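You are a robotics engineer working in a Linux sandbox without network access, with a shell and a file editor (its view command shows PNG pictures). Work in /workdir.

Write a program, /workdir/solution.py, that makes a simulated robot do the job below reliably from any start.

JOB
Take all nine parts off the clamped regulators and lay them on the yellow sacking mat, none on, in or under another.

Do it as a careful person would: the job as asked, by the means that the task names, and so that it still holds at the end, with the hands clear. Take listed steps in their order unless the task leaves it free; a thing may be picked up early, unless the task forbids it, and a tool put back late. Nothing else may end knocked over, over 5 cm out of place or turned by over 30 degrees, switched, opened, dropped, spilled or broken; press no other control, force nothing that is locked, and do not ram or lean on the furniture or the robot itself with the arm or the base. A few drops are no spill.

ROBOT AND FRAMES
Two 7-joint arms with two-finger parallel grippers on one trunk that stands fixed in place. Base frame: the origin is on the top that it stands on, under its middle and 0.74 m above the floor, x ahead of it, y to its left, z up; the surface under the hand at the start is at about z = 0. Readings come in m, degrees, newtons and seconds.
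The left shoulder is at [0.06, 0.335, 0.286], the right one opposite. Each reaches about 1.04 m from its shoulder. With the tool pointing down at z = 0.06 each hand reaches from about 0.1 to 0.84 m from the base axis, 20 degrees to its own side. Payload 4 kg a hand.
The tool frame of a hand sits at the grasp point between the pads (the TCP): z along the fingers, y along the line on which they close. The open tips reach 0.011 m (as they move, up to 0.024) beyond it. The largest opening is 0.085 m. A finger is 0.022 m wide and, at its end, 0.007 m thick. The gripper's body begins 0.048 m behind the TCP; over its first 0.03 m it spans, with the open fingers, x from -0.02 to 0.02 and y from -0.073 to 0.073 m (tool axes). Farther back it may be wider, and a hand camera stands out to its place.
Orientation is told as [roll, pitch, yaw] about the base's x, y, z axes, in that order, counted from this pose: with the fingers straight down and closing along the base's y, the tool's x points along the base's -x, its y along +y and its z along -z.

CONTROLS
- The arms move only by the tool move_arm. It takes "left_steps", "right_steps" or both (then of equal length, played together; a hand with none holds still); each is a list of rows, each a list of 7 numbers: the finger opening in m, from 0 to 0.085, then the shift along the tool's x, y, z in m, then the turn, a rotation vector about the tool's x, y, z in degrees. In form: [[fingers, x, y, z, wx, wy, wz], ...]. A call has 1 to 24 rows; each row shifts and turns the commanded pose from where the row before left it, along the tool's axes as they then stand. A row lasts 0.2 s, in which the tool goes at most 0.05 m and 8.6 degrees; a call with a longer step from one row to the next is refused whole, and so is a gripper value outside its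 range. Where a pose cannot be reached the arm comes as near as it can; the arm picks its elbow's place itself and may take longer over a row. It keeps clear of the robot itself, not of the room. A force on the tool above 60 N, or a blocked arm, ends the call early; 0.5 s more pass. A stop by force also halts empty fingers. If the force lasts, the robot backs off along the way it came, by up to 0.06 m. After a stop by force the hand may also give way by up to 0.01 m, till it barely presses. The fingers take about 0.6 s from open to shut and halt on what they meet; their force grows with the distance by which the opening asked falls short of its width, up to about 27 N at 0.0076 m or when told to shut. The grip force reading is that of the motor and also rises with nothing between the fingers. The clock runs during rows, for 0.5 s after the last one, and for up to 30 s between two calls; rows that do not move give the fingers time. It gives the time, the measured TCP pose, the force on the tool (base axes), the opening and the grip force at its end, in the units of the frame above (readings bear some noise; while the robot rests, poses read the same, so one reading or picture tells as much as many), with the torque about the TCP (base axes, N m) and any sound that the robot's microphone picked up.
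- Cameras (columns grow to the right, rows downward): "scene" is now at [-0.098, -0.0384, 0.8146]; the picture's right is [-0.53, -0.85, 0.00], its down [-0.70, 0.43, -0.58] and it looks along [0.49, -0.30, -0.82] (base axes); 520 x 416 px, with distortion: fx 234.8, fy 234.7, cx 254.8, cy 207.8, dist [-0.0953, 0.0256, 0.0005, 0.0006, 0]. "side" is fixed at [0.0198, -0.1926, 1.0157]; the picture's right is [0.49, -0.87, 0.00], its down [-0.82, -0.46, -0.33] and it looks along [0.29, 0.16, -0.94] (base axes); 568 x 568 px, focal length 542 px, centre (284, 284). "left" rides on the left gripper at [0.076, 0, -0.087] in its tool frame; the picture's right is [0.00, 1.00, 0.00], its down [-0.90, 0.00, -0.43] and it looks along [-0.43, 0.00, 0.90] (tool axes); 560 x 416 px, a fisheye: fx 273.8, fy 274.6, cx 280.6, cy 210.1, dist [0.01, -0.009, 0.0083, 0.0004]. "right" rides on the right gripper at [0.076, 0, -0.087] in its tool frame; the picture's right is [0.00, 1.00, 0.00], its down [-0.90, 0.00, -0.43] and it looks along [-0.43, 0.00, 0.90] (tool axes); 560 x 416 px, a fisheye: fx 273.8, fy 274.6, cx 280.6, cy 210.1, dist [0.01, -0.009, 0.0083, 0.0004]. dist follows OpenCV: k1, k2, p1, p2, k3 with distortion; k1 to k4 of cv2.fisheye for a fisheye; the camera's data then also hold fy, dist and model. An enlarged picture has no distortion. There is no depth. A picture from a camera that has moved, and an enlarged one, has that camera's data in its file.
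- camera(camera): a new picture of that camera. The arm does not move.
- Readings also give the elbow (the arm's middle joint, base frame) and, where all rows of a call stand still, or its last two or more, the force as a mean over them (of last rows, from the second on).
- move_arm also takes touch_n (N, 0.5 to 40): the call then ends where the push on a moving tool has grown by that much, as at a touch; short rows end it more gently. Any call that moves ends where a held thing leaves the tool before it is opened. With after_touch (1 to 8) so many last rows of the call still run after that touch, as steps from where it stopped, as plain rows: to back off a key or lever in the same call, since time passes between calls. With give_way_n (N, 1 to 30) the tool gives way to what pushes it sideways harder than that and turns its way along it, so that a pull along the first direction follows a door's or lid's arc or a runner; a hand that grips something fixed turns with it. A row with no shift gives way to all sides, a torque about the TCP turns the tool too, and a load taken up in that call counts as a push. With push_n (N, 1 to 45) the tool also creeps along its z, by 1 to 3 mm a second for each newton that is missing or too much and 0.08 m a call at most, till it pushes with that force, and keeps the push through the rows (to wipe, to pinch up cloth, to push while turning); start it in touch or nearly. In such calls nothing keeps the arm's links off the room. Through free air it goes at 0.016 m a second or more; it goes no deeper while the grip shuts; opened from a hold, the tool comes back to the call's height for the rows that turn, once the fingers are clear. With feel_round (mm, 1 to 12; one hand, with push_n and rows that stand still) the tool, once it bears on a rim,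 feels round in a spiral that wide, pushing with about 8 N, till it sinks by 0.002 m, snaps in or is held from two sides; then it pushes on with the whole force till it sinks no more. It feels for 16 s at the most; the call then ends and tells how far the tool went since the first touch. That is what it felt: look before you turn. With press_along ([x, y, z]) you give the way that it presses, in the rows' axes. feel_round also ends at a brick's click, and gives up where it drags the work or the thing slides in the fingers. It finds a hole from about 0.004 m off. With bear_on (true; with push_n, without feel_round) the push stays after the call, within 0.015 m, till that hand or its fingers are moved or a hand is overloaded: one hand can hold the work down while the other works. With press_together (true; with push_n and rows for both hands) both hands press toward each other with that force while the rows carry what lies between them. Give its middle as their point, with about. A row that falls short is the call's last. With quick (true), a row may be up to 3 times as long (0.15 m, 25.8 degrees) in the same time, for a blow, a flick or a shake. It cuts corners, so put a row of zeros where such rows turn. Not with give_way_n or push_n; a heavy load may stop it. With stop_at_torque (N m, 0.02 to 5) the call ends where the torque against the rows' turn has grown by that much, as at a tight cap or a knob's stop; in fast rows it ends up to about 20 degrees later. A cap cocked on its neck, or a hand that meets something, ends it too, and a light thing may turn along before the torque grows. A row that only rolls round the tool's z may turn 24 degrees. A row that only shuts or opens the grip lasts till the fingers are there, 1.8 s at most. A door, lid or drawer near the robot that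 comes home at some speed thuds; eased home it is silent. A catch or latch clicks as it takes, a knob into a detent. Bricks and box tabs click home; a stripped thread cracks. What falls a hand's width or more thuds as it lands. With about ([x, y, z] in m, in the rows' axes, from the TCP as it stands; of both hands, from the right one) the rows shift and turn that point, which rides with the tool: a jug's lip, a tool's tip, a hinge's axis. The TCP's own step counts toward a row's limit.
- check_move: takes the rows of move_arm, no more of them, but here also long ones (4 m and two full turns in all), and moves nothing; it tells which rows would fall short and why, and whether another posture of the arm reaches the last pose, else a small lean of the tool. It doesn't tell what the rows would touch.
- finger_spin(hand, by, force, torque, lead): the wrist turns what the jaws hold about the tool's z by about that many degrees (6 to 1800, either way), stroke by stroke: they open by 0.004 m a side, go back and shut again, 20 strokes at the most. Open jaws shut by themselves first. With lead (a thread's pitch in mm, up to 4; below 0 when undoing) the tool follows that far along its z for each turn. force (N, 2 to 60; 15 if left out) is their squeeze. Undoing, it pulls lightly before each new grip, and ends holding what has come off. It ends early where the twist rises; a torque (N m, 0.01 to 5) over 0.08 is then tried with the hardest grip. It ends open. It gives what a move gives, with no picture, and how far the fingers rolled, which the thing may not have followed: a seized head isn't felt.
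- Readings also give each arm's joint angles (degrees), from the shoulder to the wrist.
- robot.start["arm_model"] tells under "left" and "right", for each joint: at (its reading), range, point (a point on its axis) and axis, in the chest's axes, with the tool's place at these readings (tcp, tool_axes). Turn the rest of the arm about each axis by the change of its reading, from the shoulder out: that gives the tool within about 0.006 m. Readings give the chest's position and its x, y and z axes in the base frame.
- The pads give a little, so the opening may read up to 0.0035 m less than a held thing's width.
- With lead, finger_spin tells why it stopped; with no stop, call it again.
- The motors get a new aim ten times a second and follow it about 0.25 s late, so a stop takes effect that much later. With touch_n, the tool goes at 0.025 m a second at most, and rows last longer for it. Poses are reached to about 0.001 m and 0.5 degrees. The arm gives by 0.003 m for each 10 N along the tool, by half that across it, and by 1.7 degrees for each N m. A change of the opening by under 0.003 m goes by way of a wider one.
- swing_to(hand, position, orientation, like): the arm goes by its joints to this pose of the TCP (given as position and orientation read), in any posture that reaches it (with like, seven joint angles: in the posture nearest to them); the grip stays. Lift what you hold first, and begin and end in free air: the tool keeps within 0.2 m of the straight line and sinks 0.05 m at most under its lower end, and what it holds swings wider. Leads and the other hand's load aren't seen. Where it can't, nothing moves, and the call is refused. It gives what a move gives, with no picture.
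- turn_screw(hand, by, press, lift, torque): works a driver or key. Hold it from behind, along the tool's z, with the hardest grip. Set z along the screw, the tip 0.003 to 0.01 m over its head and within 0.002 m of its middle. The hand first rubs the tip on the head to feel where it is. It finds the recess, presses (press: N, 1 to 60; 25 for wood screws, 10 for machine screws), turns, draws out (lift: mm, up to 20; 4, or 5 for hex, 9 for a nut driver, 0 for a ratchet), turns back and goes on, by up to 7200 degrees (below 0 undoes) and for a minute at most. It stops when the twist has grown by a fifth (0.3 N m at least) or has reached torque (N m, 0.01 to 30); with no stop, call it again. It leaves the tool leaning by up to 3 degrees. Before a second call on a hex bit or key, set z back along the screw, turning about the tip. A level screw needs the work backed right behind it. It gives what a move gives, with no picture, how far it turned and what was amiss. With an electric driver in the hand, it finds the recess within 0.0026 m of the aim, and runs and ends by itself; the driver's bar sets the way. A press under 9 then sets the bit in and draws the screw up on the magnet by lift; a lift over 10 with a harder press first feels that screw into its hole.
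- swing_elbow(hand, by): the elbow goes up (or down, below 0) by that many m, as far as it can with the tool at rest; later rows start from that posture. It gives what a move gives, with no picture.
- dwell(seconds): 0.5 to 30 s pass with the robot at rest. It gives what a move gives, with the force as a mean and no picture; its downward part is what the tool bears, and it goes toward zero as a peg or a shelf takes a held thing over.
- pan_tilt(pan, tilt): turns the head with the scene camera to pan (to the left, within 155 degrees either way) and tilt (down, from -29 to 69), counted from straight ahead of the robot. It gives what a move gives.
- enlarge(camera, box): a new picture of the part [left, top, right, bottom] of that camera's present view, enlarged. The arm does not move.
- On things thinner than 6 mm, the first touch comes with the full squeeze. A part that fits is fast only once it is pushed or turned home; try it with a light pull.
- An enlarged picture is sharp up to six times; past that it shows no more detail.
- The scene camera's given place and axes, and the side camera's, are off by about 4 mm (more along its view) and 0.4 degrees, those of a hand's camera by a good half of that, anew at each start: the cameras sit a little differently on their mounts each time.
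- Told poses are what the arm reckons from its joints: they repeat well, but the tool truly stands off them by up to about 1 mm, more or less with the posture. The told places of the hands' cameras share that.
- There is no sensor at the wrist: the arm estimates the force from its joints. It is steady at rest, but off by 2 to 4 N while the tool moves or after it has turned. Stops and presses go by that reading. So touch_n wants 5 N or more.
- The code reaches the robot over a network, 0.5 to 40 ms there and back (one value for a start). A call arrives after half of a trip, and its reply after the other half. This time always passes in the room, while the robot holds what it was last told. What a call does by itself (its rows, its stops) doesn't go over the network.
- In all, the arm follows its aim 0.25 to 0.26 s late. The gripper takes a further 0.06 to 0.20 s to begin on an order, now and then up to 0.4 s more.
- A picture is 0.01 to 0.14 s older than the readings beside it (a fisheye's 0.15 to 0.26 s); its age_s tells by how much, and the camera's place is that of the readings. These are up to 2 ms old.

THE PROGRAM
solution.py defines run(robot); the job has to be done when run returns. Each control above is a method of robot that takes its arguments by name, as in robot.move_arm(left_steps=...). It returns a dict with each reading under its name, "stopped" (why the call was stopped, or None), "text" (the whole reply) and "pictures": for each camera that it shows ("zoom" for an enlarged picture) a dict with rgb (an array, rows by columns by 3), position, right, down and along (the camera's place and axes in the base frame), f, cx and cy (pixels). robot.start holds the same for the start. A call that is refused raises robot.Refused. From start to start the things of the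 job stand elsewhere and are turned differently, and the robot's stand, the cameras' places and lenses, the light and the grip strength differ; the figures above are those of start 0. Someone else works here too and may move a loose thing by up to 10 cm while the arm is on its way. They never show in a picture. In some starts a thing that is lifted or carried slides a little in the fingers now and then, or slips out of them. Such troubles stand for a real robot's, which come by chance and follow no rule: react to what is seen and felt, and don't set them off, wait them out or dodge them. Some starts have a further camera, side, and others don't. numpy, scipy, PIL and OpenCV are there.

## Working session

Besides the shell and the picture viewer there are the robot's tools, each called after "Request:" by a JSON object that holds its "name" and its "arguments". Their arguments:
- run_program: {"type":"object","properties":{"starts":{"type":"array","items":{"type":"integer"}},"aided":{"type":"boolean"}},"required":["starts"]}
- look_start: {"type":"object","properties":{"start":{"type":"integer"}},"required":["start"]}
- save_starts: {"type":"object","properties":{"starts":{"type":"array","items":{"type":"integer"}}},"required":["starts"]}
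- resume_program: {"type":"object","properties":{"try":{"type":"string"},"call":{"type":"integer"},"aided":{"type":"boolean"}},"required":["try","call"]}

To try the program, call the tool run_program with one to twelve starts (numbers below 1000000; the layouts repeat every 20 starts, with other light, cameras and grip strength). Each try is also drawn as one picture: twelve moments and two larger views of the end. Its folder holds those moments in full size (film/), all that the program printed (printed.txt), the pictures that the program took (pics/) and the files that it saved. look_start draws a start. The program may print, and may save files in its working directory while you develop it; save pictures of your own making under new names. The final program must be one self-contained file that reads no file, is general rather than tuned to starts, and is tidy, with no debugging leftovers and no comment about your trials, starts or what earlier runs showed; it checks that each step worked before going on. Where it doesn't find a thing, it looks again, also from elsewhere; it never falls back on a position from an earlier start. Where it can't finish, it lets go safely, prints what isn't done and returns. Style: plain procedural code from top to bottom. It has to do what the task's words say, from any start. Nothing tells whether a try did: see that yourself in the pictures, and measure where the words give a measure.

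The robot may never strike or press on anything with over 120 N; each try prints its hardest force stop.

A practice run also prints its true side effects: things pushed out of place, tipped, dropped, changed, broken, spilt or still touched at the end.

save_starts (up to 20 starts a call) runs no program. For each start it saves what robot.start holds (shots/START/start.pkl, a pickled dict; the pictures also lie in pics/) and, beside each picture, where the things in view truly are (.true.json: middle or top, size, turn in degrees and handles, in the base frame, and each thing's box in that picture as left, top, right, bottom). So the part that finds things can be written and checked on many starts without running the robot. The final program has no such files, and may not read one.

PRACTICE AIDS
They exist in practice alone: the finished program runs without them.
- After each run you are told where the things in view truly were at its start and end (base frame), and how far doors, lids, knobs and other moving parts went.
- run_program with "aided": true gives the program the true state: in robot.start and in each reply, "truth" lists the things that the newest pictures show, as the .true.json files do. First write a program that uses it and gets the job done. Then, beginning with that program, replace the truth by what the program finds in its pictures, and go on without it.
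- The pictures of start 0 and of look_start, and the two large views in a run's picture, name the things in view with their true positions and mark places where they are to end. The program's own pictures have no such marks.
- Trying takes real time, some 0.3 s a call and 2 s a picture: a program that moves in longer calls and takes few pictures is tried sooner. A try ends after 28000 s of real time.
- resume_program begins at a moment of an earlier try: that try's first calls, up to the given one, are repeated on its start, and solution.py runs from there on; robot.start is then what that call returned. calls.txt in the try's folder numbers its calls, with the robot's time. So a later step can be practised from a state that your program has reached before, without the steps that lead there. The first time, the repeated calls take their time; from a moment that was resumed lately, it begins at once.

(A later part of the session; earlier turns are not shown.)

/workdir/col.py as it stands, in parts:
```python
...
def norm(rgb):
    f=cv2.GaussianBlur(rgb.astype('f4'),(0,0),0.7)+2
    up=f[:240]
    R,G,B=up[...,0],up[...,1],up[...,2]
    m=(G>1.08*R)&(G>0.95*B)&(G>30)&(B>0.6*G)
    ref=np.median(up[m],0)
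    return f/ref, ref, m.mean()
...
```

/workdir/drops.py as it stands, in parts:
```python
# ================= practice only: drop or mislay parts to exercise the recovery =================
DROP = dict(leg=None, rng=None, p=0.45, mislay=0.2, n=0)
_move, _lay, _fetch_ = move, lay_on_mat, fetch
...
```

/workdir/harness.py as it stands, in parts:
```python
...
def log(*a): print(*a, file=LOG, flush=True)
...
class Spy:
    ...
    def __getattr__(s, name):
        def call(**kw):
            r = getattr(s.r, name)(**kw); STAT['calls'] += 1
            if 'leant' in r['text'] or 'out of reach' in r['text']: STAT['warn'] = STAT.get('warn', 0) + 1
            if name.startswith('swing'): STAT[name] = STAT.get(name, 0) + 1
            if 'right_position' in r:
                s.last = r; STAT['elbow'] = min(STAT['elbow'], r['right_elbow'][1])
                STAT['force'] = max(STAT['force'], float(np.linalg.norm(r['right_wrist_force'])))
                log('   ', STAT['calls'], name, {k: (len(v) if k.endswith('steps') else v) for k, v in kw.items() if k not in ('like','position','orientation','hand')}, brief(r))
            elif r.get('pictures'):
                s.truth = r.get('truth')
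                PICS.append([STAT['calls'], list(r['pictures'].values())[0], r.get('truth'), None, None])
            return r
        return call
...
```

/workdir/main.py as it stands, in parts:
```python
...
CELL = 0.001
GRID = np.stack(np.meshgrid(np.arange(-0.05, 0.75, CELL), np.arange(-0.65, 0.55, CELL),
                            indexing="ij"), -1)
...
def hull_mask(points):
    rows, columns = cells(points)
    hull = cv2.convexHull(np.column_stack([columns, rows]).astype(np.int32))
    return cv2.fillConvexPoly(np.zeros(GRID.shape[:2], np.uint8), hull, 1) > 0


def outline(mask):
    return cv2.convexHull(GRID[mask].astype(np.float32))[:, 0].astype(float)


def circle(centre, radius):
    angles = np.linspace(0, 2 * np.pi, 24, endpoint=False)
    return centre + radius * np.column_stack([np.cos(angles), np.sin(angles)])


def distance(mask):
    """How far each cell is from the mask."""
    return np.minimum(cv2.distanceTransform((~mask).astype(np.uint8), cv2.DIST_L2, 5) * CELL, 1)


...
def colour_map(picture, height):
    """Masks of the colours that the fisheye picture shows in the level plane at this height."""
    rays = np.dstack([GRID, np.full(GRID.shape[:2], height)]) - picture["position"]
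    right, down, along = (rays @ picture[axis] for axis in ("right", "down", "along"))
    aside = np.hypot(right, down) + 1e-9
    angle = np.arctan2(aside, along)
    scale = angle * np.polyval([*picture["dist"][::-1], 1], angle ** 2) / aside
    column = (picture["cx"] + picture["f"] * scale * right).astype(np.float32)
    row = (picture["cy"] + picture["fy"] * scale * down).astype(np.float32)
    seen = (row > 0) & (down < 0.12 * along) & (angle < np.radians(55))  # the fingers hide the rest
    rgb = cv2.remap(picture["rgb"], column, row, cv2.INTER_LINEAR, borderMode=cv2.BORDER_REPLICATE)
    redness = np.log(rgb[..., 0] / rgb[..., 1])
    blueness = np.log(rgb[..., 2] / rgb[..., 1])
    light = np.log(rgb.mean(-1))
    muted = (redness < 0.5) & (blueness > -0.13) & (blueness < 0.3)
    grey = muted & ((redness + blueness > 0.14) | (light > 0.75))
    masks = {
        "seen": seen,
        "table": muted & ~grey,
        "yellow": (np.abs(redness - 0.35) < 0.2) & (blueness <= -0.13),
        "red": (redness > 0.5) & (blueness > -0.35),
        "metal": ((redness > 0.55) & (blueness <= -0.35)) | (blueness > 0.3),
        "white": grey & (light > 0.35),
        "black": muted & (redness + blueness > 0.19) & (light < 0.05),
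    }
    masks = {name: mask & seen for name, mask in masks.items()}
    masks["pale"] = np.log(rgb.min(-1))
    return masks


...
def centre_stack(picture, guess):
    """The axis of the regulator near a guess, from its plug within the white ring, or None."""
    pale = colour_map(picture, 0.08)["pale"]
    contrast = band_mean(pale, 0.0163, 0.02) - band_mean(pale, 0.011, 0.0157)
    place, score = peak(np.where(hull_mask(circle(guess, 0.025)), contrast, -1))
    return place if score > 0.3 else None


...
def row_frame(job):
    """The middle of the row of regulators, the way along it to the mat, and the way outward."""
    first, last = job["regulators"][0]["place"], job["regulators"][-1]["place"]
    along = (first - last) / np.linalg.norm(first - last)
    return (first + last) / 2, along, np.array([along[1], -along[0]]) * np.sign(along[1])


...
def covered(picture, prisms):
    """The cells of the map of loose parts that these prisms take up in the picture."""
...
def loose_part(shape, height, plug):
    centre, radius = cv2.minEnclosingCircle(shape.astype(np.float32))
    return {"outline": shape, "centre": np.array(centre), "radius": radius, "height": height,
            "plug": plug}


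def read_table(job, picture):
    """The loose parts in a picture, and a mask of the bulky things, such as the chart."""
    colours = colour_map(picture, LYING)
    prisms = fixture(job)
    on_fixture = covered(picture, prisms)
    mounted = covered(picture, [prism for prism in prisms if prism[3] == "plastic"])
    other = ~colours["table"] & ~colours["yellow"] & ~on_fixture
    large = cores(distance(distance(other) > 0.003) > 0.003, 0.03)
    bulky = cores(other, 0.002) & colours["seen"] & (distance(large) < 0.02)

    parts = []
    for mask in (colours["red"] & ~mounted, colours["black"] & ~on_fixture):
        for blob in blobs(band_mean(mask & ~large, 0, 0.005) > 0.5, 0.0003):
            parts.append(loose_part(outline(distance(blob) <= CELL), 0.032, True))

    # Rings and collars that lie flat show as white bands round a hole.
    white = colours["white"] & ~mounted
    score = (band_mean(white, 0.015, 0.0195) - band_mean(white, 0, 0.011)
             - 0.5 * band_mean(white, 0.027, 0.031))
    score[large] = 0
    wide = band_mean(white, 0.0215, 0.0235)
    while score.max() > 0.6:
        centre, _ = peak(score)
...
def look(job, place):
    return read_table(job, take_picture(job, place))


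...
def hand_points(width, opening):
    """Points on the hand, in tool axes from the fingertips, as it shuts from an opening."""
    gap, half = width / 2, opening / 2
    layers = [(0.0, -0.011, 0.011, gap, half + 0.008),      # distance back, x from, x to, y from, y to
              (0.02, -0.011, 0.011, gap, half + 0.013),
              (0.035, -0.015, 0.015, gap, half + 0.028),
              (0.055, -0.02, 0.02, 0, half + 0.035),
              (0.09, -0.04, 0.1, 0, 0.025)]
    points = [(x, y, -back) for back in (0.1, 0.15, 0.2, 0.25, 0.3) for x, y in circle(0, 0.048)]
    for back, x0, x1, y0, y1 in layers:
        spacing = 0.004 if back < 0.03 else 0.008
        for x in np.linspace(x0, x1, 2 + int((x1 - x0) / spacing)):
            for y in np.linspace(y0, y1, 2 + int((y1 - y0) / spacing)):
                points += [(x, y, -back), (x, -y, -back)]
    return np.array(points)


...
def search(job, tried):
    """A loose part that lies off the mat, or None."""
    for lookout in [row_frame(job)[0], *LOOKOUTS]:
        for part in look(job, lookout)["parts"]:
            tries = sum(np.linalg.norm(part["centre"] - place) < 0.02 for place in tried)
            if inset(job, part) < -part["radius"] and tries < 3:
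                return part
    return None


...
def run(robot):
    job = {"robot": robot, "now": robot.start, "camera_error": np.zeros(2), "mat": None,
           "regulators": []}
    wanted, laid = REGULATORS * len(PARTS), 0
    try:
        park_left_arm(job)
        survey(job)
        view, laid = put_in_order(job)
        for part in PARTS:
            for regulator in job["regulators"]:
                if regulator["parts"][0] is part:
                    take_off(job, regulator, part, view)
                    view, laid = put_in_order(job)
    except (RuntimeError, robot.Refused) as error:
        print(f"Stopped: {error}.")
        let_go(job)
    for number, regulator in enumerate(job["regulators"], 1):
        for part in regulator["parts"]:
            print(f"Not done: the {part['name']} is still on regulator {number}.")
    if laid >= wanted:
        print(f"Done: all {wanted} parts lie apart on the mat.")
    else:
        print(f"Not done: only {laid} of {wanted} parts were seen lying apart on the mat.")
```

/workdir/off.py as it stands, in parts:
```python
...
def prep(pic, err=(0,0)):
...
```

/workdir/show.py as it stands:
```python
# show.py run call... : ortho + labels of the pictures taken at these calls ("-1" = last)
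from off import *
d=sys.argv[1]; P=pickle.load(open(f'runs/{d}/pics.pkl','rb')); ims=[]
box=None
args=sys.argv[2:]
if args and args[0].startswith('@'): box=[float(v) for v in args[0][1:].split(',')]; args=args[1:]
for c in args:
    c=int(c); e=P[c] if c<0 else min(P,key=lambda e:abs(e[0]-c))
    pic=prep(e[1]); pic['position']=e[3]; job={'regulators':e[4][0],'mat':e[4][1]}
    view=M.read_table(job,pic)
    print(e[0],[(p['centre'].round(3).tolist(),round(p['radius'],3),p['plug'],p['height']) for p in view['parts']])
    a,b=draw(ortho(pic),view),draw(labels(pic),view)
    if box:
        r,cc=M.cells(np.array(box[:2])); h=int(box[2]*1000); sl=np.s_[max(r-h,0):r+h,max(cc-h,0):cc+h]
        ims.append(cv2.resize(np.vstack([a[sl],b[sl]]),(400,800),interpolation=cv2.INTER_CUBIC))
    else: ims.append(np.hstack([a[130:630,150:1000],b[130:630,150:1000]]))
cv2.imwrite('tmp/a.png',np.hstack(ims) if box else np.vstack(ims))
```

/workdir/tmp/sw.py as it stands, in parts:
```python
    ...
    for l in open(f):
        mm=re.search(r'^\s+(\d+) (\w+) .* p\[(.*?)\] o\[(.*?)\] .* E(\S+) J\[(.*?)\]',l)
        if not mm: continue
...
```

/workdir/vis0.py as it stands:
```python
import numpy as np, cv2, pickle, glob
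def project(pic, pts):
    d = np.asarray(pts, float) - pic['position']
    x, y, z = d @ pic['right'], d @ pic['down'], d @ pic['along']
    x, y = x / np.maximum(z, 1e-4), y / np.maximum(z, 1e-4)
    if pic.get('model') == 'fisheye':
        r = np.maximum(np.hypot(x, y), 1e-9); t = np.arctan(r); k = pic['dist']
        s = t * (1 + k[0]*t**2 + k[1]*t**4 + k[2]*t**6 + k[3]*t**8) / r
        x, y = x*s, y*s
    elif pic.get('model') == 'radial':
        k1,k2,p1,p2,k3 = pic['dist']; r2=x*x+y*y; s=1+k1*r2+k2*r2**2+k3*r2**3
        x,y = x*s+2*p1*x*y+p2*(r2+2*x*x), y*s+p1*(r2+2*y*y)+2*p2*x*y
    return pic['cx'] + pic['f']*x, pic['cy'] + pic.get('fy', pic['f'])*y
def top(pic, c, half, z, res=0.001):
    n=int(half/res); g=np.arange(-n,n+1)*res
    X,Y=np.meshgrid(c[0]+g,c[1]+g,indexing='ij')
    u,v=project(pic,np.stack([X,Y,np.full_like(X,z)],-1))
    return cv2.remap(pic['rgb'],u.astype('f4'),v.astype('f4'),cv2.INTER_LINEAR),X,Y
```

View /workdir/tmp/a.png

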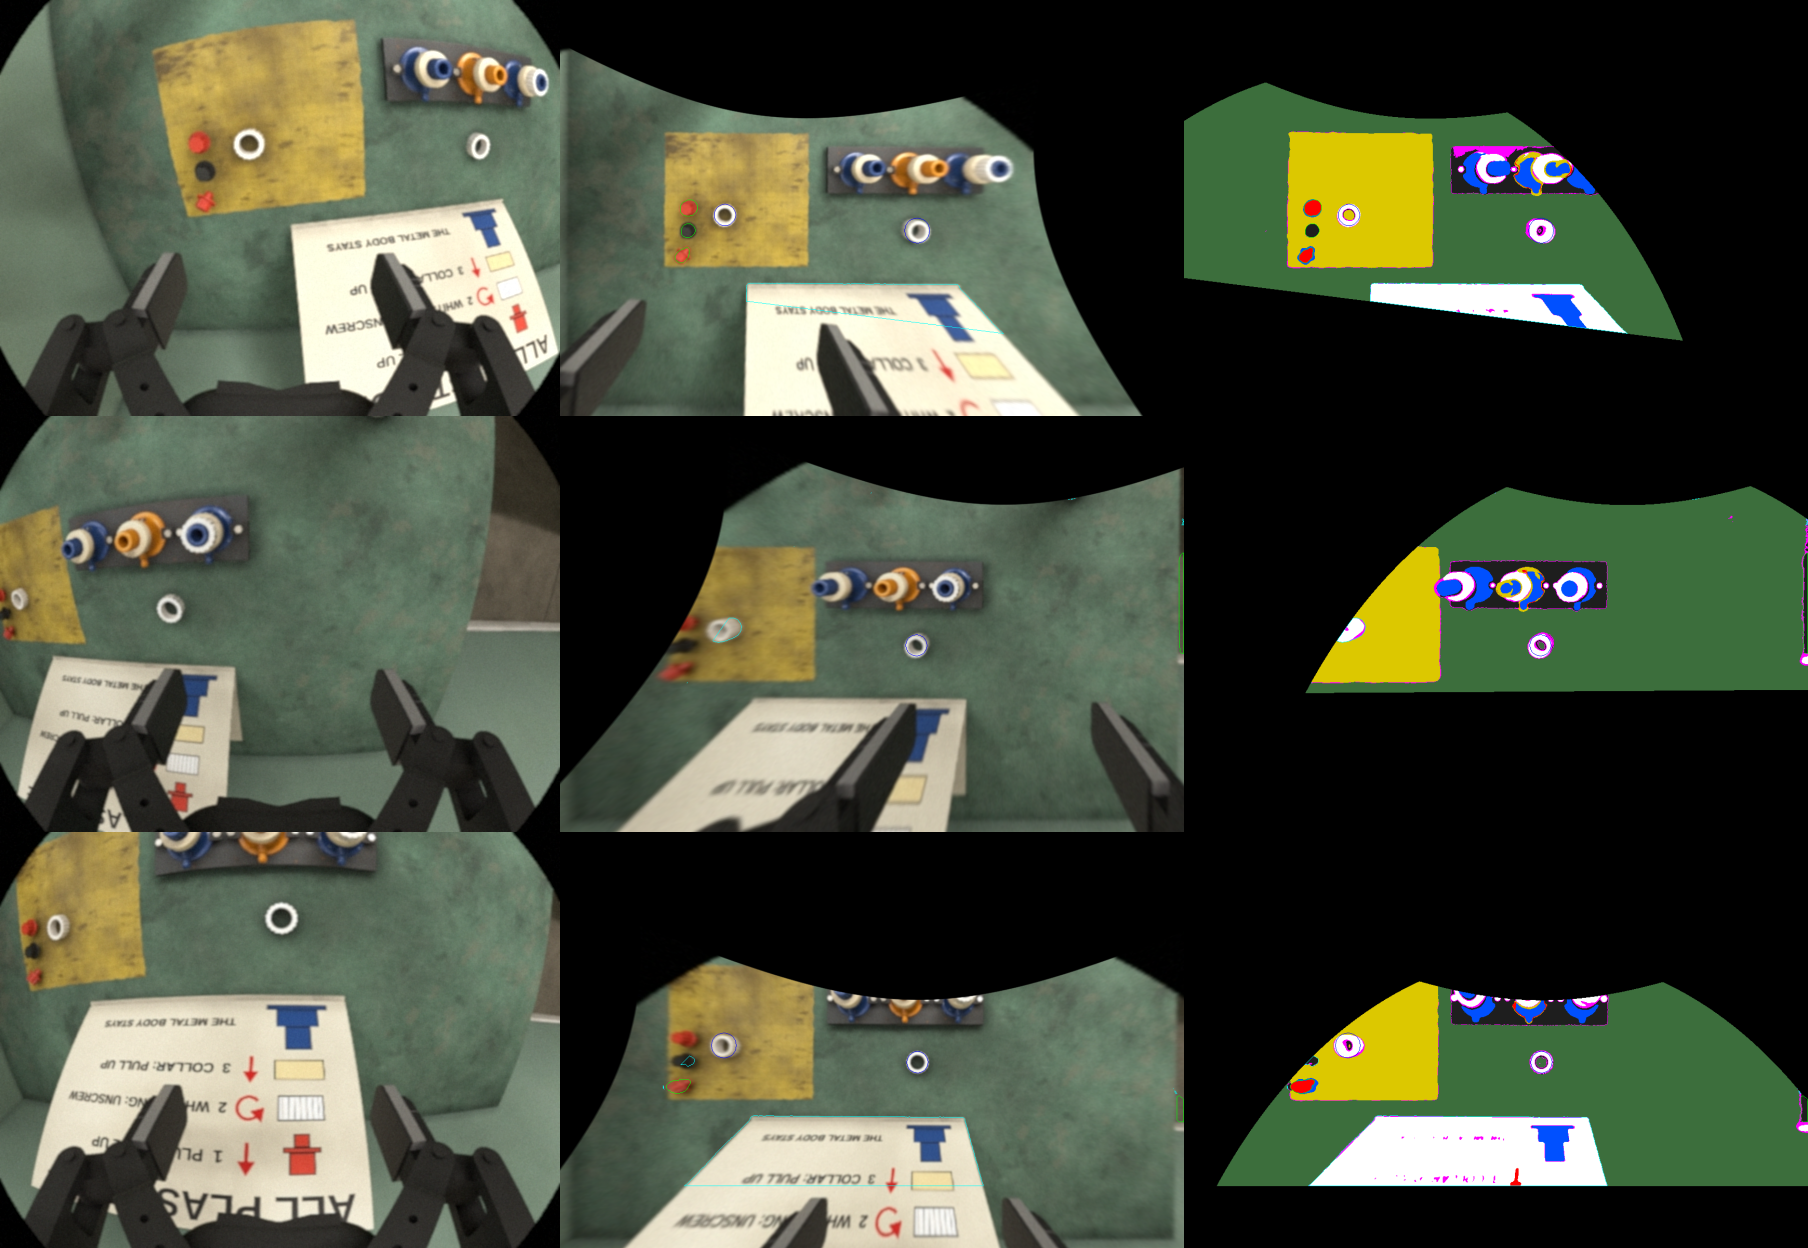

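```bash
cd /workdir && python - <<'E'
s=open('main.py').read()
s=s.replace('''    masks["pale"] = np.log(rgb.min(-1))
''','''    masks["tone"] = np.log(rgb)
''')
s=s.replace('''    pale = colour_map(picture, 0.08)["pale"]
''','''    pale = colour_map(picture, 0.08)["tone"].min(-1)
''')
s=s.replace('''def read_table(job, picture):''','''def stands_out(colours, blob):
    """Whether a blob has a sharp edge all round, as a thing has and a stain or a sheen hasn't."""
    away = distance(blob)
    rim = (away > 0.003) & (away < 0.007)
    steps = np.linalg.norm(colours["tone"][rim] - np.median(colours["tone"][blob], 0), axis=-1)
    return colours["seen"][rim].all() and np.median(steps) > 0.5


def read_table(job, picture):''')
s=s.replace('''            parts.append(loose_part(outline(distance(blob) <= CELL), 0.032, True))
''','''            part = loose_part(outline(distance(blob) <= CELL), 0.032, True)
            if part["radius"] < 0.035 and stands_out(colours, blob):
                parts.append(part)
''')
s=s.replace('''    seen = (row > 0) & (down < 0.12 * along) & (angle < np.radians(55))  # the fingers hide the rest
''','''    seen = (row > 0) & (down < 0.12 * along) & (angle < np.radians(55))  # the fingers hide the rest
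    seen[[0, -1]] = seen[:, [0, -1]] = False
''')
s=s.replace('''        for part in look(job, lookout)["parts"]:
''','''        parts = look(job, lookout)["parts"]
        for part in sorted(parts, key=lambda part: np.linalg.norm(part["centre"] - lookout)):
''')
s=s.replace('''    layers = [(0.0, -0.011, 0.011, gap, half + 0.008),      # distance back, x from, x to, y from, y to
''','''    layers = [(0.0, -0.011, 0.011, gap, half + 0.008),      # distance back, x span, y span
''')
open('main.py','w').write(s)
E
cat > t5.py <<'E'
# edge steps of real and false plug blobs
from off import *
import glob,json
rec=[]
def so(colours,blob):
    away=M.distance(blob); rim=(away>0.003)&(away<0.007)
    st=np.linalg.norm(colours['tone'][rim]-np.median(colours['tone'][blob],0),axis=-1)
    rec.append((M.GRID[blob].mean(0).round(3).tolist(),'R' if colours['red'][blob].mean()>0.5 else 'B',bool(colours['seen'][rim].all()),round(float(np.median(st)),2))); return True
M.stands_out=so
for d in sorted(glob.glob('runs/012_*')+glob.glob('runs/011_start[04]')):
    P=pickle.load(open(d+'/pics.pkl','rb'))
    for e in P[-3:]:
        pic=prep(e[1]); pic['position']=e[3]; rec.clear(); M.read_table({'regulators':e[4][0],'mat':e[4][1]},pic); print(d[5:],e[0],rec)
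s=pickle.load(open('shots/19/start.pkl','rb')); rec.clear()
M.read_table({'regulators':[{'place':np.array([0.275,y]),'parts':list(M.PARTS)} for y in (0.017,0.115,0.213)]},prep(s['pictures']['right'])); print(rec)
E
python t5.py
```

```text
011_start0 216 [([0.34, -0.401], 'R', True, 0.52), ([0.431, -0.4], 'R', True, 0.53), ([0.384, -0.402], 'B', True, 0.89)]
011_start0 239 [([0.34, -0.401], 'R', True, 0.52), ([0.431, -0.4], 'R', True, 0.54), ([0.384, -0.401], 'B', True, 0.83)]
011_start0 268 [([0.34, -0.401], 'R', True, 0.52), ([0.431, -0.399], 'R', True, 0.55), ([0.384, -0.401], 'B', True, 0.81)]
011_start4 208 [([0.37, -0.271], 'R', True, 0.53), ([0.382, -0.218], 'R', True, 0.48), ([0.324, -0.271], 'B', True, 0.86)]
011_start4 233 [([0.371, -0.271], 'R', True, 0.53), ([0.382, -0.218], 'R', True, 0.49), ([0.323, -0.271], 'B', True, 0.86)]
011_start4 253 [([0.37, -0.271], 'R', True, 0.54), ([0.382, -0.218], 'R', True, 0.48), ([0.324, -0.27], 'B', True, 0.94)]
012_start1 71 [([0.433, -0.321], 'R', True, 0.59), ([0.354, 0.091], 'B', True, 0.46)]
012_start1 75 [([0.436, -0.34], 'R', True, 0.8), ([0.354, 0.085], 'B', True, 0.63)]
012_start1 78 [([0.43, -0.329], 'R', True, 0.71), ([0.352, 0.086], 'B', True, 0.45)]
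012_start12 49 [([0.378, -0.319], 'R', True, 0.62)]
012_start12 68 [([0.378, -0.318], 'R', True, 0.58), ([0.413, -0.298], 'B', True, 0.9)]
012_start12 71 [([0.379, -0.317], 'R', True, 0.49), ([0.415, -0.301], 'B', True, 0.45)]
012_start16 182 [([0.35, -0.402], 'R', True, 0.53), ([0.441, -0.415], 'R', True, 0.45), ([0.393, -0.404], 'B', True, 0.85)]
012_start16 186 [([0.347, -0.409], 'R', True, 0.61), ([0.441, -0.424], 'R', True, 0.48), ([0.405, 0.543], 'B', False, 0.29), ([0.392, -0.41], 'B', True, 0.85)]
012_start16 189 [([0.438, -0.423], 'R', True, 0.49), ([0.483, 0.544], 'B', False, 0.25)]
012_start3 32 []
012_start3 49 [([0.334, -0.359], 'R', True, 0.89)]
012_start3 52 [([0.335, -0.357], 'R', True, 0.87)]
012_start4 139 [([0.372, -0.271], 'R', True, 0.53), ([0.383, -0.218], 'R', True, 0.47), ([0.323, -0.27], 'B', True, 1.02)]
012_start4 143 [([0.373, -0.279], 'R', True, 0.58), ([0.384, -0.222], 'R', True, 0.55), ([0.324, -0.274], 'B', True, 0.96)]
012_start4 146 [([0.372, -0.279], 'R', True, 0.59), ([0.383, -0.222], 'R', True, 0.52), ([0.322, -0.275], 'B', True, 0.93)]
012_start8 143 [([0.249, -0.16], 'R', True, 0.5), ([0.336, -0.365], 'R', True, 0.6), ([0.378, -0.365], 'B', True, 0.85)]
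012_start8 147 [([0.25, -0.16], 'R', True, 0.56), ([0.337, -0.372], 'R', True, 0.61), ([0.379, -0.366], 'B', True, 0.75)]
012_start8 150 [([0.25, -0.16], 'R', True, 0.61), ([0.336, -0.372], 'R', True, 0.6), ([0.379, -0.367], 'B', True, 0.76)]
[([0.215, 0.022], 'R', True, 0.95), ([0.215, 0.257], 'R', True, 0.81), ([0.184, -0.334], 'B', True, 0.24)]
```

```bash
cd /workdir && python show.py 012_start1 @0.31,0.1,0.1 71 75 78 && python - <<'E'
from off import *
P=pickle.load(open('runs/012_start1/pics.pkl','rb'))
for e in P[-2:]:
    pic=prep(e[1]); pic['position']=e[3]; c=M.colour_map(pic,0.015)
    for name,p in dict(plug=(0.353,0.087),table=(0.38,0.11),plate=(0.31,0.066),plate2=(0.24,0.066),plate3=(0.31,0.164),plate4=(0.24,0.164)).items():
        m=M.hull_mask(M.circle(np.array(p),0.006)); print(name,c['tone'][m].mean(0).round(2),c['tone'][m].std(0).round(2))
E
```

```text
71 [([0.433, -0.321], 0.017, True, 0.032)]
75 [([0.436, -0.34], 0.015, True, 0.032), ([0.353, 0.085], 0.016, True, 0.032)]
78 [([0.431, -0.327], 0.024, True, 0.032)]
plug [-0.65 -0.88 -0.75] [0.24 0.25 0.28]
table [-0.14 -0.15 -0.15] [0.03 0.03 0.03]
plate [-0.22 -0.44 -0.31] [0.02 0.02 0.03]
plate2 [ 0.01 -0.19 -0.04] [0.01 0.01 0.01]
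plate3 [-0.19 -0.42 -0.31] [0.05 0.03 0.02]
plate4 [-0.06 -0.29 -0.17] [0.02 0.02 0.02]
plug [-0.57 -0.78 -0.67] [0.22 0.23 0.26]
table [-0.15 -0.16 -0.15] [0.02 0.02 0.02]
plate [-0.16 -0.37 -0.24] [0.03 0.04 0.04]
plate2 [ 0.14 -0.06  0.08] [0.02 0.02 0.02]
plate3 [-0.03 -0.27 -0.16] [0.06 0.04 0.03]
plate4 [ 0.13 -0.1   0.02] [0.02 0.01 0.01]
```

View /workdir/tmp/a.png

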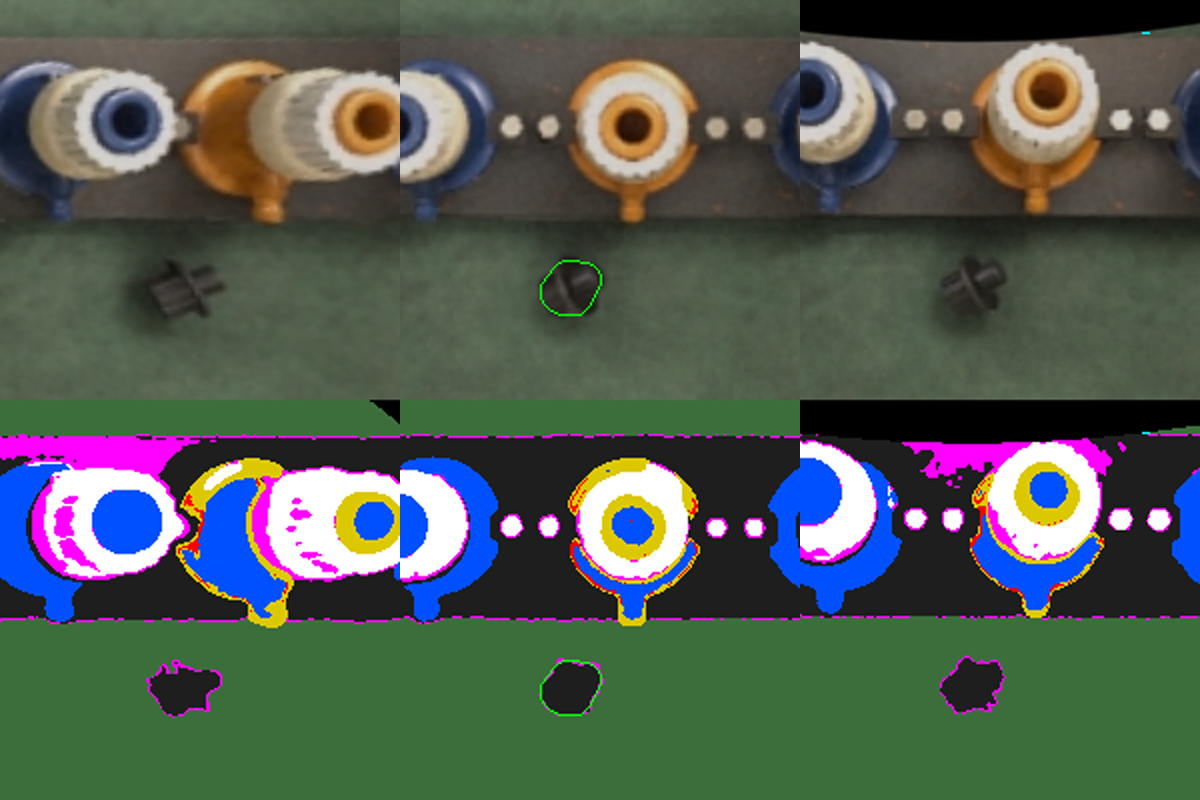

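```bash
cd /workdir && python - <<'E'
s=open('main.py').read()
s=s.replace('np.median(steps) > 0.5','np.median(steps) > 0.3')
s=s.replace('''    parts = []
    for mask in (colours["red"] & ~mounted, colours["black"] & ~on_fixture):
''','''    # The plate is nearly black itself: on it, only what is darker still can be a plug.
    black = colours["black"] & ~covered(picture, [prism for prism in prisms if prism[2] > 0.04])
    if (black & on_fixture).any():
        light = colours["tone"].mean(-1)
        black &= ~on_fixture | (light < np.percentile(light[black & on_fixture], 25) - 0.15)

    parts = []
    for mask in (colours["red"] & ~mounted, black):
''')
open('main.py','w').write(s)
E
cat > t6.py <<'E'
# detections near the fixture in all stored pictures
from off import *
import glob,sys
n=0
for d in sorted(sum([glob.glob('runs/'+a) for a in sys.argv[1:]],[])):
    P=pickle.load(open(d+'/pics.pkl','rb'))
    regs=next((e[4][0] for e in P if e[4] and e[4][0]),None)
    if regs is None: continue
    for e in P[:4]+P[8::3]:
        if not e[4]: continue
        job={'regulators':e[4][0] or [dict(place=r['place'],parts=list(M.PARTS)) for r in regs],'mat':e[4][1]}
        pic=prep(e[1]); pic['position']=e[3]; v=M.read_table(job,pic); n+=1
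        mid=M.row_frame(job)[0]
        odd=[(p['centre'].round(3).tolist(),round(p['radius'],3),p['plug']) for p in v['parts'] if p['centre'][1]>mid[1]-0.17]
        if odd: print(d[5:],e[0],odd,flush=True)
print(n)
E
time python t6.py '011_*' '008_*' '012_*'
```

```text
008_start0 9 [([0.308, 0.1], 0.017, True)]
008_start0 12 [([0.297, 0.087], 0.031, True)]
008_start12 17 [([0.229, 0.253], 0.03, True)]
008_start12 50 [([0.261, 0.201], 0.021, True)]
008_start19 13 [([0.245, 0.157], 0.02, True)]
008_start19 16 [([0.244, 0.155], 0.021, True), ([0.251, 0.237], 0.027, True)]
008_start9 14 [([0.287, 0.165], 0.018, True)]
011_start0 13 [([0.298, 0.086], 0.031, True)]
011_start0 216 [([0.308, 0.104], 0.019, True)]
012_start1 7 [([0.308, 0.206], 0.019, True)]
012_start1 10 [([0.307, 0.204], 0.019, True)]
012_start1 13 [([0.298, 0.188], 0.032, True)]
012_start1 50 [([0.309, 0.212], 0.018, True)]
012_start1 78 [([0.307, 0.203], 0.016, True), ([0.351, 0.086], 0.016, True)]
012_start12 7 [([0.261, 0.205], 0.017, True)]
012_start12 16 [([0.222, 0.246], 0.026, True)]
012_start12 49 [([0.258, 0.203], 0.021, True)]
012_start16 153 [([0.391, 0.036], 0.021, False)]
012_start16 165 [([0.391, 0.036], 0.021, False)]
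012_start16 177 [([0.391, 0.036], 0.021, False)]
012_start16 189 [([0.392, 0.038], 0.021, False)]
012_start3 15 [([0.242, 0.25], 0.018, True)]
012_start4 146 [([0.294, 0.164], 0.021, False)]
012_start8 12 [([0.248, 0.14], 0.023, True)]
012_start8 16 [([0.254, 0.146], 0.018, True)]
012_start8 150 [([0.298, 0.066], 0.021, False)]
130
real	1m1.997s
user	0m59.678s
sys	0m4.007s
```

```bash
cd /workdir && python - <<'E'
s=open('main.py').read()
a=s.index('    # The plate is nearly black itself'); b=s.index('    parts = []\n    for mask in (colours["red"]')
s=s[:a]+s[b:]
s=s.replace('for mask in (colours["red"] & ~mounted, black):','for mask in (colours["red"] & ~mounted, colours["black"] & ~on_fixture):')
s=s.replace('if regulator["parts"][0] is part:','if regulator["parts"][:1] == [part]:')
open('main.py','w').write(s)
h=open('harness.py').read()
h=h.replace("""                s.truth = r.get('truth')
""","""                s.truth = r.get('truth')
                if s.truth: log('   truth', [(t['name'].split()[0] + ' ' + t['name'].split()[-1], t['centre']) for t in s.truth if 'centre' in t and any(w in t['name'] for w in ('plug', 'ring', 'collar')) and (t['centre'][2] < 0.045 or abs(t['centre'][2] - {'plug': 0.083, 'ring': 0.069, 'collar': 0.053}[t['name'].split()[-1]]) > 0.0025)])
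""")
open('harness.py','w').write(h)
E
python -c "
import pickle;P=pickle.load(open('/workdir/runs/012_start1/pics.pkl','rb'));print(P[-1][2])" | cut -c1-900
sed -i "s/p=0.45, mislay=0.2/p=0.7, mislay=0.15/" drops.py; python lint.py; cat main.py harness.py drops.py > solution.py
```

```text
[{'name': 'yellow sacking mat', 'top': [0.335, -0.21, 0.0], 'size': [0.276, 0.256], 'yaw': -90.0}, {'name': 'cream neck collar', 'centre': [0.275, 0.213, 0.053], 'size': [0.048, 0.048, 0.014], 'yaw': -90.0, 'tilt': 0, 'foot_top_z': [0.046, 0.06]}, {'name': 'cream neck collar', 'centre': [0.275, 0.115, 0.053], 'size': [0.048, 0.048, 0.014], 'yaw': -90.0, 'tilt': 0, 'foot_top_z': [0.046, 0.06]}, {'name': 'cream neck collar', 'centre': [0.275, 0.017, 0.053], 'size': [0.048, 0.048, 0.014], 'yaw': -90.0, 'tilt': 0, 'foot_top_z': [0.046, 0.06]}, {'name': 'white lock ring', 'centre': [0.275, 0.213, 0.069], 'size': [0.041, 0.041, 0.016], 'yaw': -90.0, 'tilt': 0, 'foot_top_z': [0.061, 0.077]}, {'name': 'white lock ring', 'centre': [0.275, 0.115, 0.069], 'size': [0.041, 0.041, 0.016], 'yaw': -90.0, 'tilt': 0, 'foot_top_z': [0.061, 0.077]}, {'name': 'white lock ring', 'centre': [0.275, 0.017, 0.069
unused blobs least_area
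unused blobs labels
unused blobs stats
unused covered eye
unused covered shape
unused globals set()
```

```bash
cd /workdir && sed -i "s/t\['name'\].split()\[-1\], t\['centre'\]) for/t['name'].split()[-1], t['centre'], t.get('tilt')) for/" harness.py && cat main.py harness.py drops.py > solution.py
```

```text
(no output)
```

Request:
{"name": "run_program", "arguments": {"starts": [1,3,4,8,12,16], "aided": true}}

```text
start 1: the program ran to its end; ended at 818 s after 376 calls; force stops 0; side effects: none; picture: runs/013_start1/film.png
truly, at the start (base frame, m): yellow sacking mat top [0.335, -0.21, 0.0], turned -90.0 degrees; cream neck collar middle [0.275, 0.213, 0.053], turned -90.0 degrees; cream neck collar middle [0.275, 0.115, 0.053], turned -90.0 degrees; cream neck collar middle [0.275, 0.017, 0.053], turned -90.0 degrees; white lock ring middle [0.275, 0.213, 0.069], turned -90.0 degrees; white lock ring middle [0.275, 0.115, 0.069], turned -90.0 degrees; white lock ring middle [0.275, 0.017, 0.069], turned -90.0 degrees; red dust plug middle [0.275, 0.213, 0.083], turned -90.0 degrees; black dust plug middle [0.275, 0.115, 0.083], turned -90.0 degrees; red dust plug middle [0.275, 0.017, 0.083], turned -90.0 degrees; stripping chart middle [0.572, 0.044, 0.132], turned -101.0 degrees; clamped regulators middle [0.275, 0.115, 0.04], turned -90.0 degrees
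truly, at the end (base frame, m): 
A dust plug slipped from the fingers.
A dust plug slipped from the fingers.
A lock ring slipped from the fingers.
A lock ring slipped from the fingers.
A lock ring slipped from the fingers.
A neck collar slipped from the fingers.
Done: all 9 parts lie apart on the mat.
{'elbow': -0.343, 'calls': 376, 'force': 8.442748367682173, 'warn': 12, 'swing_elbow': 12, 'drops': 6, 'search': 6, 'fetch': 6} time 818.4

start 3: the program ran to its end; ended at 1303 s after 776 calls; force stops 0; side effects: none; picture: runs/013_start3/film.png
truly, at the start (base frame, m): yellow sacking mat top [0.285, -0.21, 0.0], turned -90.0 degrees; cream neck collar middle [0.225, 0.213, 0.053], turned -90.0 degrees; cream neck collar middle [0.225, 0.115, 0.053], turned -90.0 degrees; cream neck collar middle [0.225, 0.017, 0.053], turned -90.0 degrees; white lock ring middle [0.225, 0.213, 0.069], turned -90.0 degrees; white lock ring middle [0.225, 0.115, 0.069], turned -90.0 degrees; white lock ring middle [0.225, 0.017, 0.069], turned -90.0 degrees; red dust plug middle [0.225, 0.213, 0.083], turned -90.0 degrees; black dust plug middle [0.225, 0.115, 0.083], turned -90.0 degrees; red dust plug middle [0.225, 0.017, 0.083], turned -90.0 degrees; stripping chart middle [0.52, 0.041, 0.132], turned -80.0 degrees; clamped regulators middle [0.225, 0.115, 0.04], turned -90.0 degrees
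truly, at the end (base frame, m): yellow sacking mat top [0.285, -0.21, 0.0], turned -90.0 degrees; cream neck collar middle [0.214, -0.13, 0.007], turned -110.0 degrees; cream neck collar middle [0.263, -0.173, 0.007], turned -104.0 degrees; cream neck collar middle [0.315, -0.207, 0.007], turned 107.0 degrees; white lock ring middle [0.34, -0.153, 0.008], turned -100.0 degrees; white lock ring middle [0.306, -0.269, 0.008], turned -96.0 degrees; white lock ring middle [0.365, -0.262, 0.008], turned -92.0 degrees; red dust plug middle [0.331, -0.317, 0.015], turned -90.0 degrees; black dust plug middle [0.377, -0.205, 0.015], turned -65.0 degrees; red dust plug middle [0.379, -0.309, 0.015], turned -59.0 degrees; stripping chart middle [0.52, 0.041, 0.132], turned -80.0 degrees; clamped regulators middle [0.225, 0.115, 0.04], turned -90.0 degrees
A dust plug slipped from the fingers.
A dust plug slipped from the fingers.
A lock ring slipped from the fingers.
A lock ring slipped from the fingers.
A neck collar slipped from the fingers.
A neck collar slipped from the fingers.
A neck collar slipped from the fingers.
Done: all 9 parts lie apart on the mat.
{'elbow': -0.3587, 'calls': 776, 'force': 8.141867107733951, 'warn': 17, 'swing_elbow': 17, 'drops': 7, 'fetch': 24, 'search': 28} time 1302.6

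start 4: the program ran to its end; ended at 685 s after 291 calls; force stops 0; side effects: none; picture: runs/013_start4/film.png
truly, at the start (base frame, m): yellow sacking mat top [0.285, -0.16, 0.0], turned -90.0 degrees; cream neck collar middle [0.225, 0.263, 0.053], turned -90.0 degrees; cream neck collar middle [0.225, 0.165, 0.053], turned -90.0 degrees; cream neck collar middle [0.225, 0.067, 0.053], turned -90.0 degrees; white lock ring middle [0.225, 0.263, 0.069], turned -90.0 degrees; white lock ring middle [0.225, 0.165, 0.069], turned -90.0 degrees; white lock ring middle [0.225, 0.067, 0.069], turned -90.0 degrees; red dust plug middle [0.225, 0.263, 0.083], turned -90.0 degrees; black dust plug middle [0.225, 0.165, 0.083], turned -90.0 degrees; red dust plug middle [0.225, 0.067, 0.083], turned -90.0 degrees; stripping chart middle [0.518, 0.09, 0.132], turned -94.0 degrees; clamped regulators middle [0.225, 0.165, 0.04], turned -90.0 degrees
truly, at the end (base frame, m): yellow sacking mat top [0.285, -0.16, 0.0], turned -90.0 degrees; cream neck collar middle [0.265, -0.256, 0.007], turned -91.0 degrees; cream neck collar middle [0.265, -0.089, 0.007], turned -90.0 degrees; cream neck collar middle [0.204, -0.104, 0.007], turned -90.0 degrees; white lock ring middle [0.237, -0.154, 0.008], turned -93.0 degrees; white lock ring middle [0.322, -0.115, 0.008], turned -93.0 degrees; white lock ring middle [0.29, -0.179, 0.008], turned -116.0 degrees; red dust plug middle [0.342, -0.178, 0.015], turned 161.0 degrees; black dust plug middle [0.319, -0.271, 0.015], turned -74.0 degrees; red dust plug middle [0.371, -0.27, 0.015], turned -94.0 degrees; stripping chart middle [0.518, 0.09, 0.132], turned -94.0 degrees; clamped regulators middle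 [0.225, 0.165, 0.04], turned -90.0 degrees
A lock ring slipped from the fingers.
A lock ring slipped from the fingers.
A lock ring slipped from the fingers.
Done: all 9 parts lie apart on the mat.
{'elbow': -0.3451, 'calls': 291, 'force': 6.211280061307813, 'warn': 9, 'swing_elbow': 9, 'drops': 4, 'search': 2, 'fetch': 3} time 684.6

start 8: the program ran to its end; ended at 930 s after 416 calls; force stops 0; side effects: none; picture: runs/013_start8/film.png
truly, at the start (base frame, m): yellow sacking mat top [0.285, -0.26, 0.0], turned -90.0 degrees; cream neck collar middle [0.225, 0.163, 0.053], turned -90.0 degrees; cream neck collar middle [0.225, 0.065, 0.053], turned -90.0 degrees; cream neck collar middle [0.225, -0.033, 0.053], turned -90.0 degrees; white lock ring middle [0.225, 0.163, 0.069], turned -90.0 degrees; white lock ring middle [0.225, 0.065, 0.069], turned -90.0 degrees; white lock ring middle [0.225, -0.033, 0.069], turned -90.0 degrees; red dust plug middle [0.225, 0.163, 0.083], turned -90.0 degrees; black dust plug middle [0.225, 0.065, 0.083], turned -90.0 degrees; red dust plug middle [0.225, -0.033, 0.083], turned -90.0 degrees; stripping chart middle [0.542, -0.029, 0.132], turned -89.0 degrees; clamped regulators middle [0.225, 0.065, 0.04], turned -90.0 degrees
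truly, at the end (base frame, m): 
A dust plug slipped from the fingers.
A lock ring slipped from the fingers.
A lock ring slipped from the fingers.
A neck collar slipped from the fingers.
A neck collar slipped from the fingers.
A neck collar slipped from the fingers.
Done: all 9 parts lie apart on the mat.
{'elbow': -0.441, 'calls': 416, 'force': 14.744490496453242, 'warn': 16, 'swing_elbow': 16, 'drops': 8, 'fetch': 8, 'swing_to': 1, 'search': 5} time 930.2

start 12: the program ran to its end; ended at 894 s after 411 calls; force stops 0; side effects: none; picture: runs/013_start12/film.png
truly, at the start (base frame, m): yellow sacking mat top [0.285, -0.21, 0.0], turned -90.0 degrees; cream neck collar middle [0.225, 0.213, 0.053], turned -90.0 degrees; cream neck collar middle [0.225, 0.115, 0.053], turned -90.0 degrees; cream neck collar middle [0.225, 0.017, 0.053], turned -90.0 degrees; white lock ring middle [0.225, 0.213, 0.069], turned -90.0 degrees; white lock ring middle [0.225, 0.115, 0.069], turned -90.0 degrees; white lock ring middle [0.225, 0.017, 0.069], turned -90.0 degrees; red dust plug middle [0.225, 0.213, 0.083], turned -90.0 degrees; black dust plug middle [0.225, 0.115, 0.083], turned -90.0 degrees; red dust plug middle [0.225, 0.017, 0.083], turned -90.0 degrees; stripping chart middle [0.523, 0.069, 0.132], turned -97.0 degrees; clamped regulators middle [0.225, 0.115, 0.04], turned -90.0 degrees
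truly, at the end (base frame, m): yellow sacking mat top [0.285, -0.21, 0.0], turned -90.0 degrees; cream neck collar middle [0.234, -0.297, 0.007], turned -123.0 degrees; cream neck collar middle [0.298, -0.162, 0.007], turned -90.0 degrees; cream neck collar middle [0.243, -0.197, 0.024], turned -122.0 degrees; white lock ring middle [0.363, -0.19, 0.008], turned -93.0 degrees; white lock ring middle [0.298, -0.226, 0.008], turned -92.0 degrees; white lock ring middle [0.371, -0.246, 0.008], turned -92.0 degrees; red dust plug middle [0.309, -0.278, 0.015], turned -90.0 degrees; black dust plug middle [0.33, -0.317, 0.015], turned -90.0 degrees; red dust plug middle [0.378, -0.299, 0.015], turned -90.0 degrees; stripping chart middle [0.523, 0.069, 0.132], turned -97.0 degrees; clamped regulators middle [0.225, 0.115, 0.04], turned -90.0 degrees
A dust plug slipped from the fingers.
A dust plug slipped from the fingers.
A lock ring slipped from the fingers.
A lock ring slipped from the fingers.
A neck collar slipped from the fingers.
A neck collar slipped from the fingers.
Done: all 9 parts lie apart on the mat.
{'elbow': -0.4099, 'calls': 411, 'force': 6.30317380372777, 'fetch': 7, 'warn': 12, 'swing_elbow': 12, 'drops': 7, 'search': 6} time 893.6

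start 16: the program ran to its end; ended at 1571 s after 993 calls; force stops 0; side effects: none; picture: runs/013_start16/film.png
truly, at the start (base frame, m): yellow sacking mat top [0.335, -0.31, 0.0], turned -90.0 degrees; cream neck collar middle [0.275, 0.113, 0.053], turned -90.0 degrees; cream neck collar middle [0.275, 0.015, 0.053], turned -90.0 degrees; cream neck collar middle [0.275, -0.083, 0.053], turned -90.0 degrees; white lock ring middle [0.275, 0.113, 0.069], turned -90.0 degrees; white lock ring middle [0.275, 0.015, 0.069], turned -90.0 degrees; white lock ring middle [0.275, -0.083, 0.069], turned -90.0 degrees; red dust plug middle [0.275, 0.113, 0.083], turned -90.0 degrees; black dust plug middle [0.275, 0.015, 0.083], turned -90.0 degrees; red dust plug middle [0.275, -0.083, 0.083], turned -90.0 degrees; clamped regulators middle [0.275, 0.015, 0.04], turned -90.0 degrees; stripping chart middle [0.596, -0.078, 0.132], turned -90.0 degrees
truly, at the end (base frame, m): 
A dust plug slipped from the fingers.
A lock ring slipped from the fingers.
A lock ring slipped from the fingers.
A lock ring slipped from the fingers.
A neck collar slipped from the fingers.
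A neck collar slipped from the fingers.
Not done: only 8 of 9 parts were seen lying apart on the mat.
{'elbow': -0.4749, 'calls': 993, 'force': 5.475399528801529, 'warn': 20, 'swing_elbow': 20, 'swing_to': 1, 'drops': 6, 'search': 28, 'fetch': 23} time 1571.1
```

```bash
cd /workdir && cat > lg.py <<'E'
# lg.py run : drops, where the part lay, grasps and outcomes
import re,sys,ast
seen=set(); call=0; lastT=[]
for l in open(f'runs/{sys.argv[1]}/log.txt'):
    m=re.match(r'\s+(\d+) ',l)
    if m: call=int(m[1])
    if l.startswith('    truth'):
        T=ast.literal_eval(l[10:]); new=[t for t in T if not any(t[0]==s[0] and max(abs(a-b) for a,b in zip(t[1],s[1]))<0.004 for s in seen)]
        for t in new: seen.add((t[0],tuple(t[1])))
        if new: print(call,'  T',new)
    elif l.startswith(('!!','<< plan_grasp','>> fetch','<< put_in','<< search None')): print(call,re.sub(r"'(centre|radius|height|plug)': ",'',l.strip())[:150])
    elif l.startswith('<< lay_on_mat False') or l.startswith('<< loosen False'): print(call,l.strip())
E
python lg.py 013_start16 | head -60
```

```text
34 << put_in_order 0
43 !! drop at [ 0.427 -0.397  0.057] width 0.022
45 << lay_on_mat False
58 << put_in_order 1
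76 << put_in_order 2
99 << put_in_order 3
109 !! drop at [ 0.275 -0.083  0.12 ] width 0.0408
111 << lay_on_mat False
139 >> fetch [{[0.2355, -0.6309], 0.0197, 0.045, False}]
143 << plan_grasp None
163 >> fetch [{[0.235, -0.6304], 0.0204, 0.045, False}]
167 << plan_grasp None
187 >> fetch [{[0.2355, -0.6305], 0.0201, 0.045, False}]
191 << plan_grasp None
230 << search None
230 << put_in_order 3
240 !! drop at [0.303 0.015 0.121] width 0.0408
242 << lay_on_mat False
260 >> fetch [{[0.3938, 0.0079], 0.0206, 0.017, False}]
263 << plan_grasp [-30, 0, 0.041, 0.063, [0.3945, 0.0085, 0.002]]
299 >> fetch [{[0.235, -0.6307], 0.0197, 0.045, False}]
303 << plan_grasp None
323 >> fetch [{[0.2355, -0.6306], 0.0204, 0.045, False}]
327 << plan_grasp None
347 >> fetch [{[0.235, -0.6308], 0.0196, 0.045, False}]
351 << plan_grasp None
390 << search None
390 << put_in_order 4
400 !! drop at [0.303 0.114 0.121] width 0.0404
402 << lay_on_mat False
419 >> fetch [{[0.3748, 0.1091], 0.0206, 0.017, False}]
422 << plan_grasp [-30, 0, 0.041, 0.063, [0.3745, 0.1098, 0.002]]
437 >> fetch [{[0.375, 0.1095], 0.0206, 0.017, False}]
440 << plan_grasp [-30, 0, 0.041, 0.063, [0.3745, 0.1097, 0.002]]
475 >> fetch [{[0.2355, -0.631], 0.0196, 0.045, False}]
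479 << plan_grasp None
499 >> fetch [{[0.235, -0.6302], 0.0202, 0.045, False}]
503 << plan_grasp None
523 >> fetch [{[0.2345, -0.6307], 0.0199, 0.045, False}]
527 << plan_grasp None
565 << search None
565 << put_in_order 5
600 >> fetch [{[0.2355, -0.6297], 0.0208, 0.045, False}]
604 << plan_grasp None
624 >> fetch [{[0.2355, -0.6309], 0.0197, 0.045, False}]
628 << plan_grasp None
648 >> fetch [{[0.2355, -0.6308], 0.0202, 0.045, False}]
652 << plan_grasp None
691 << search None
691 << put_in_order 6
698 !! drop at [0.295 0.014 0.119] width 0.0476
700 << lay_on_mat False
716 >> fetch [{[0.3747, 0.022], 0.0241, 0.017, False}]
719 << plan_grasp [-30, 0, 0.048, 0.07, [0.3752, 0.0224, 0.002]]
751 >> fetch [{[0.235, -0.6307], 0.0197, 0.045, False}]
755 << plan_grasp None
775 >> fetch [{[0.2355, -0.6305], 0.0201, 0.045, False}]
779 << plan_grasp None
799 >> fetch [{[0.2355, -0.6303], 0.0202, 0.045, False}]
803 << plan_grasp None
```

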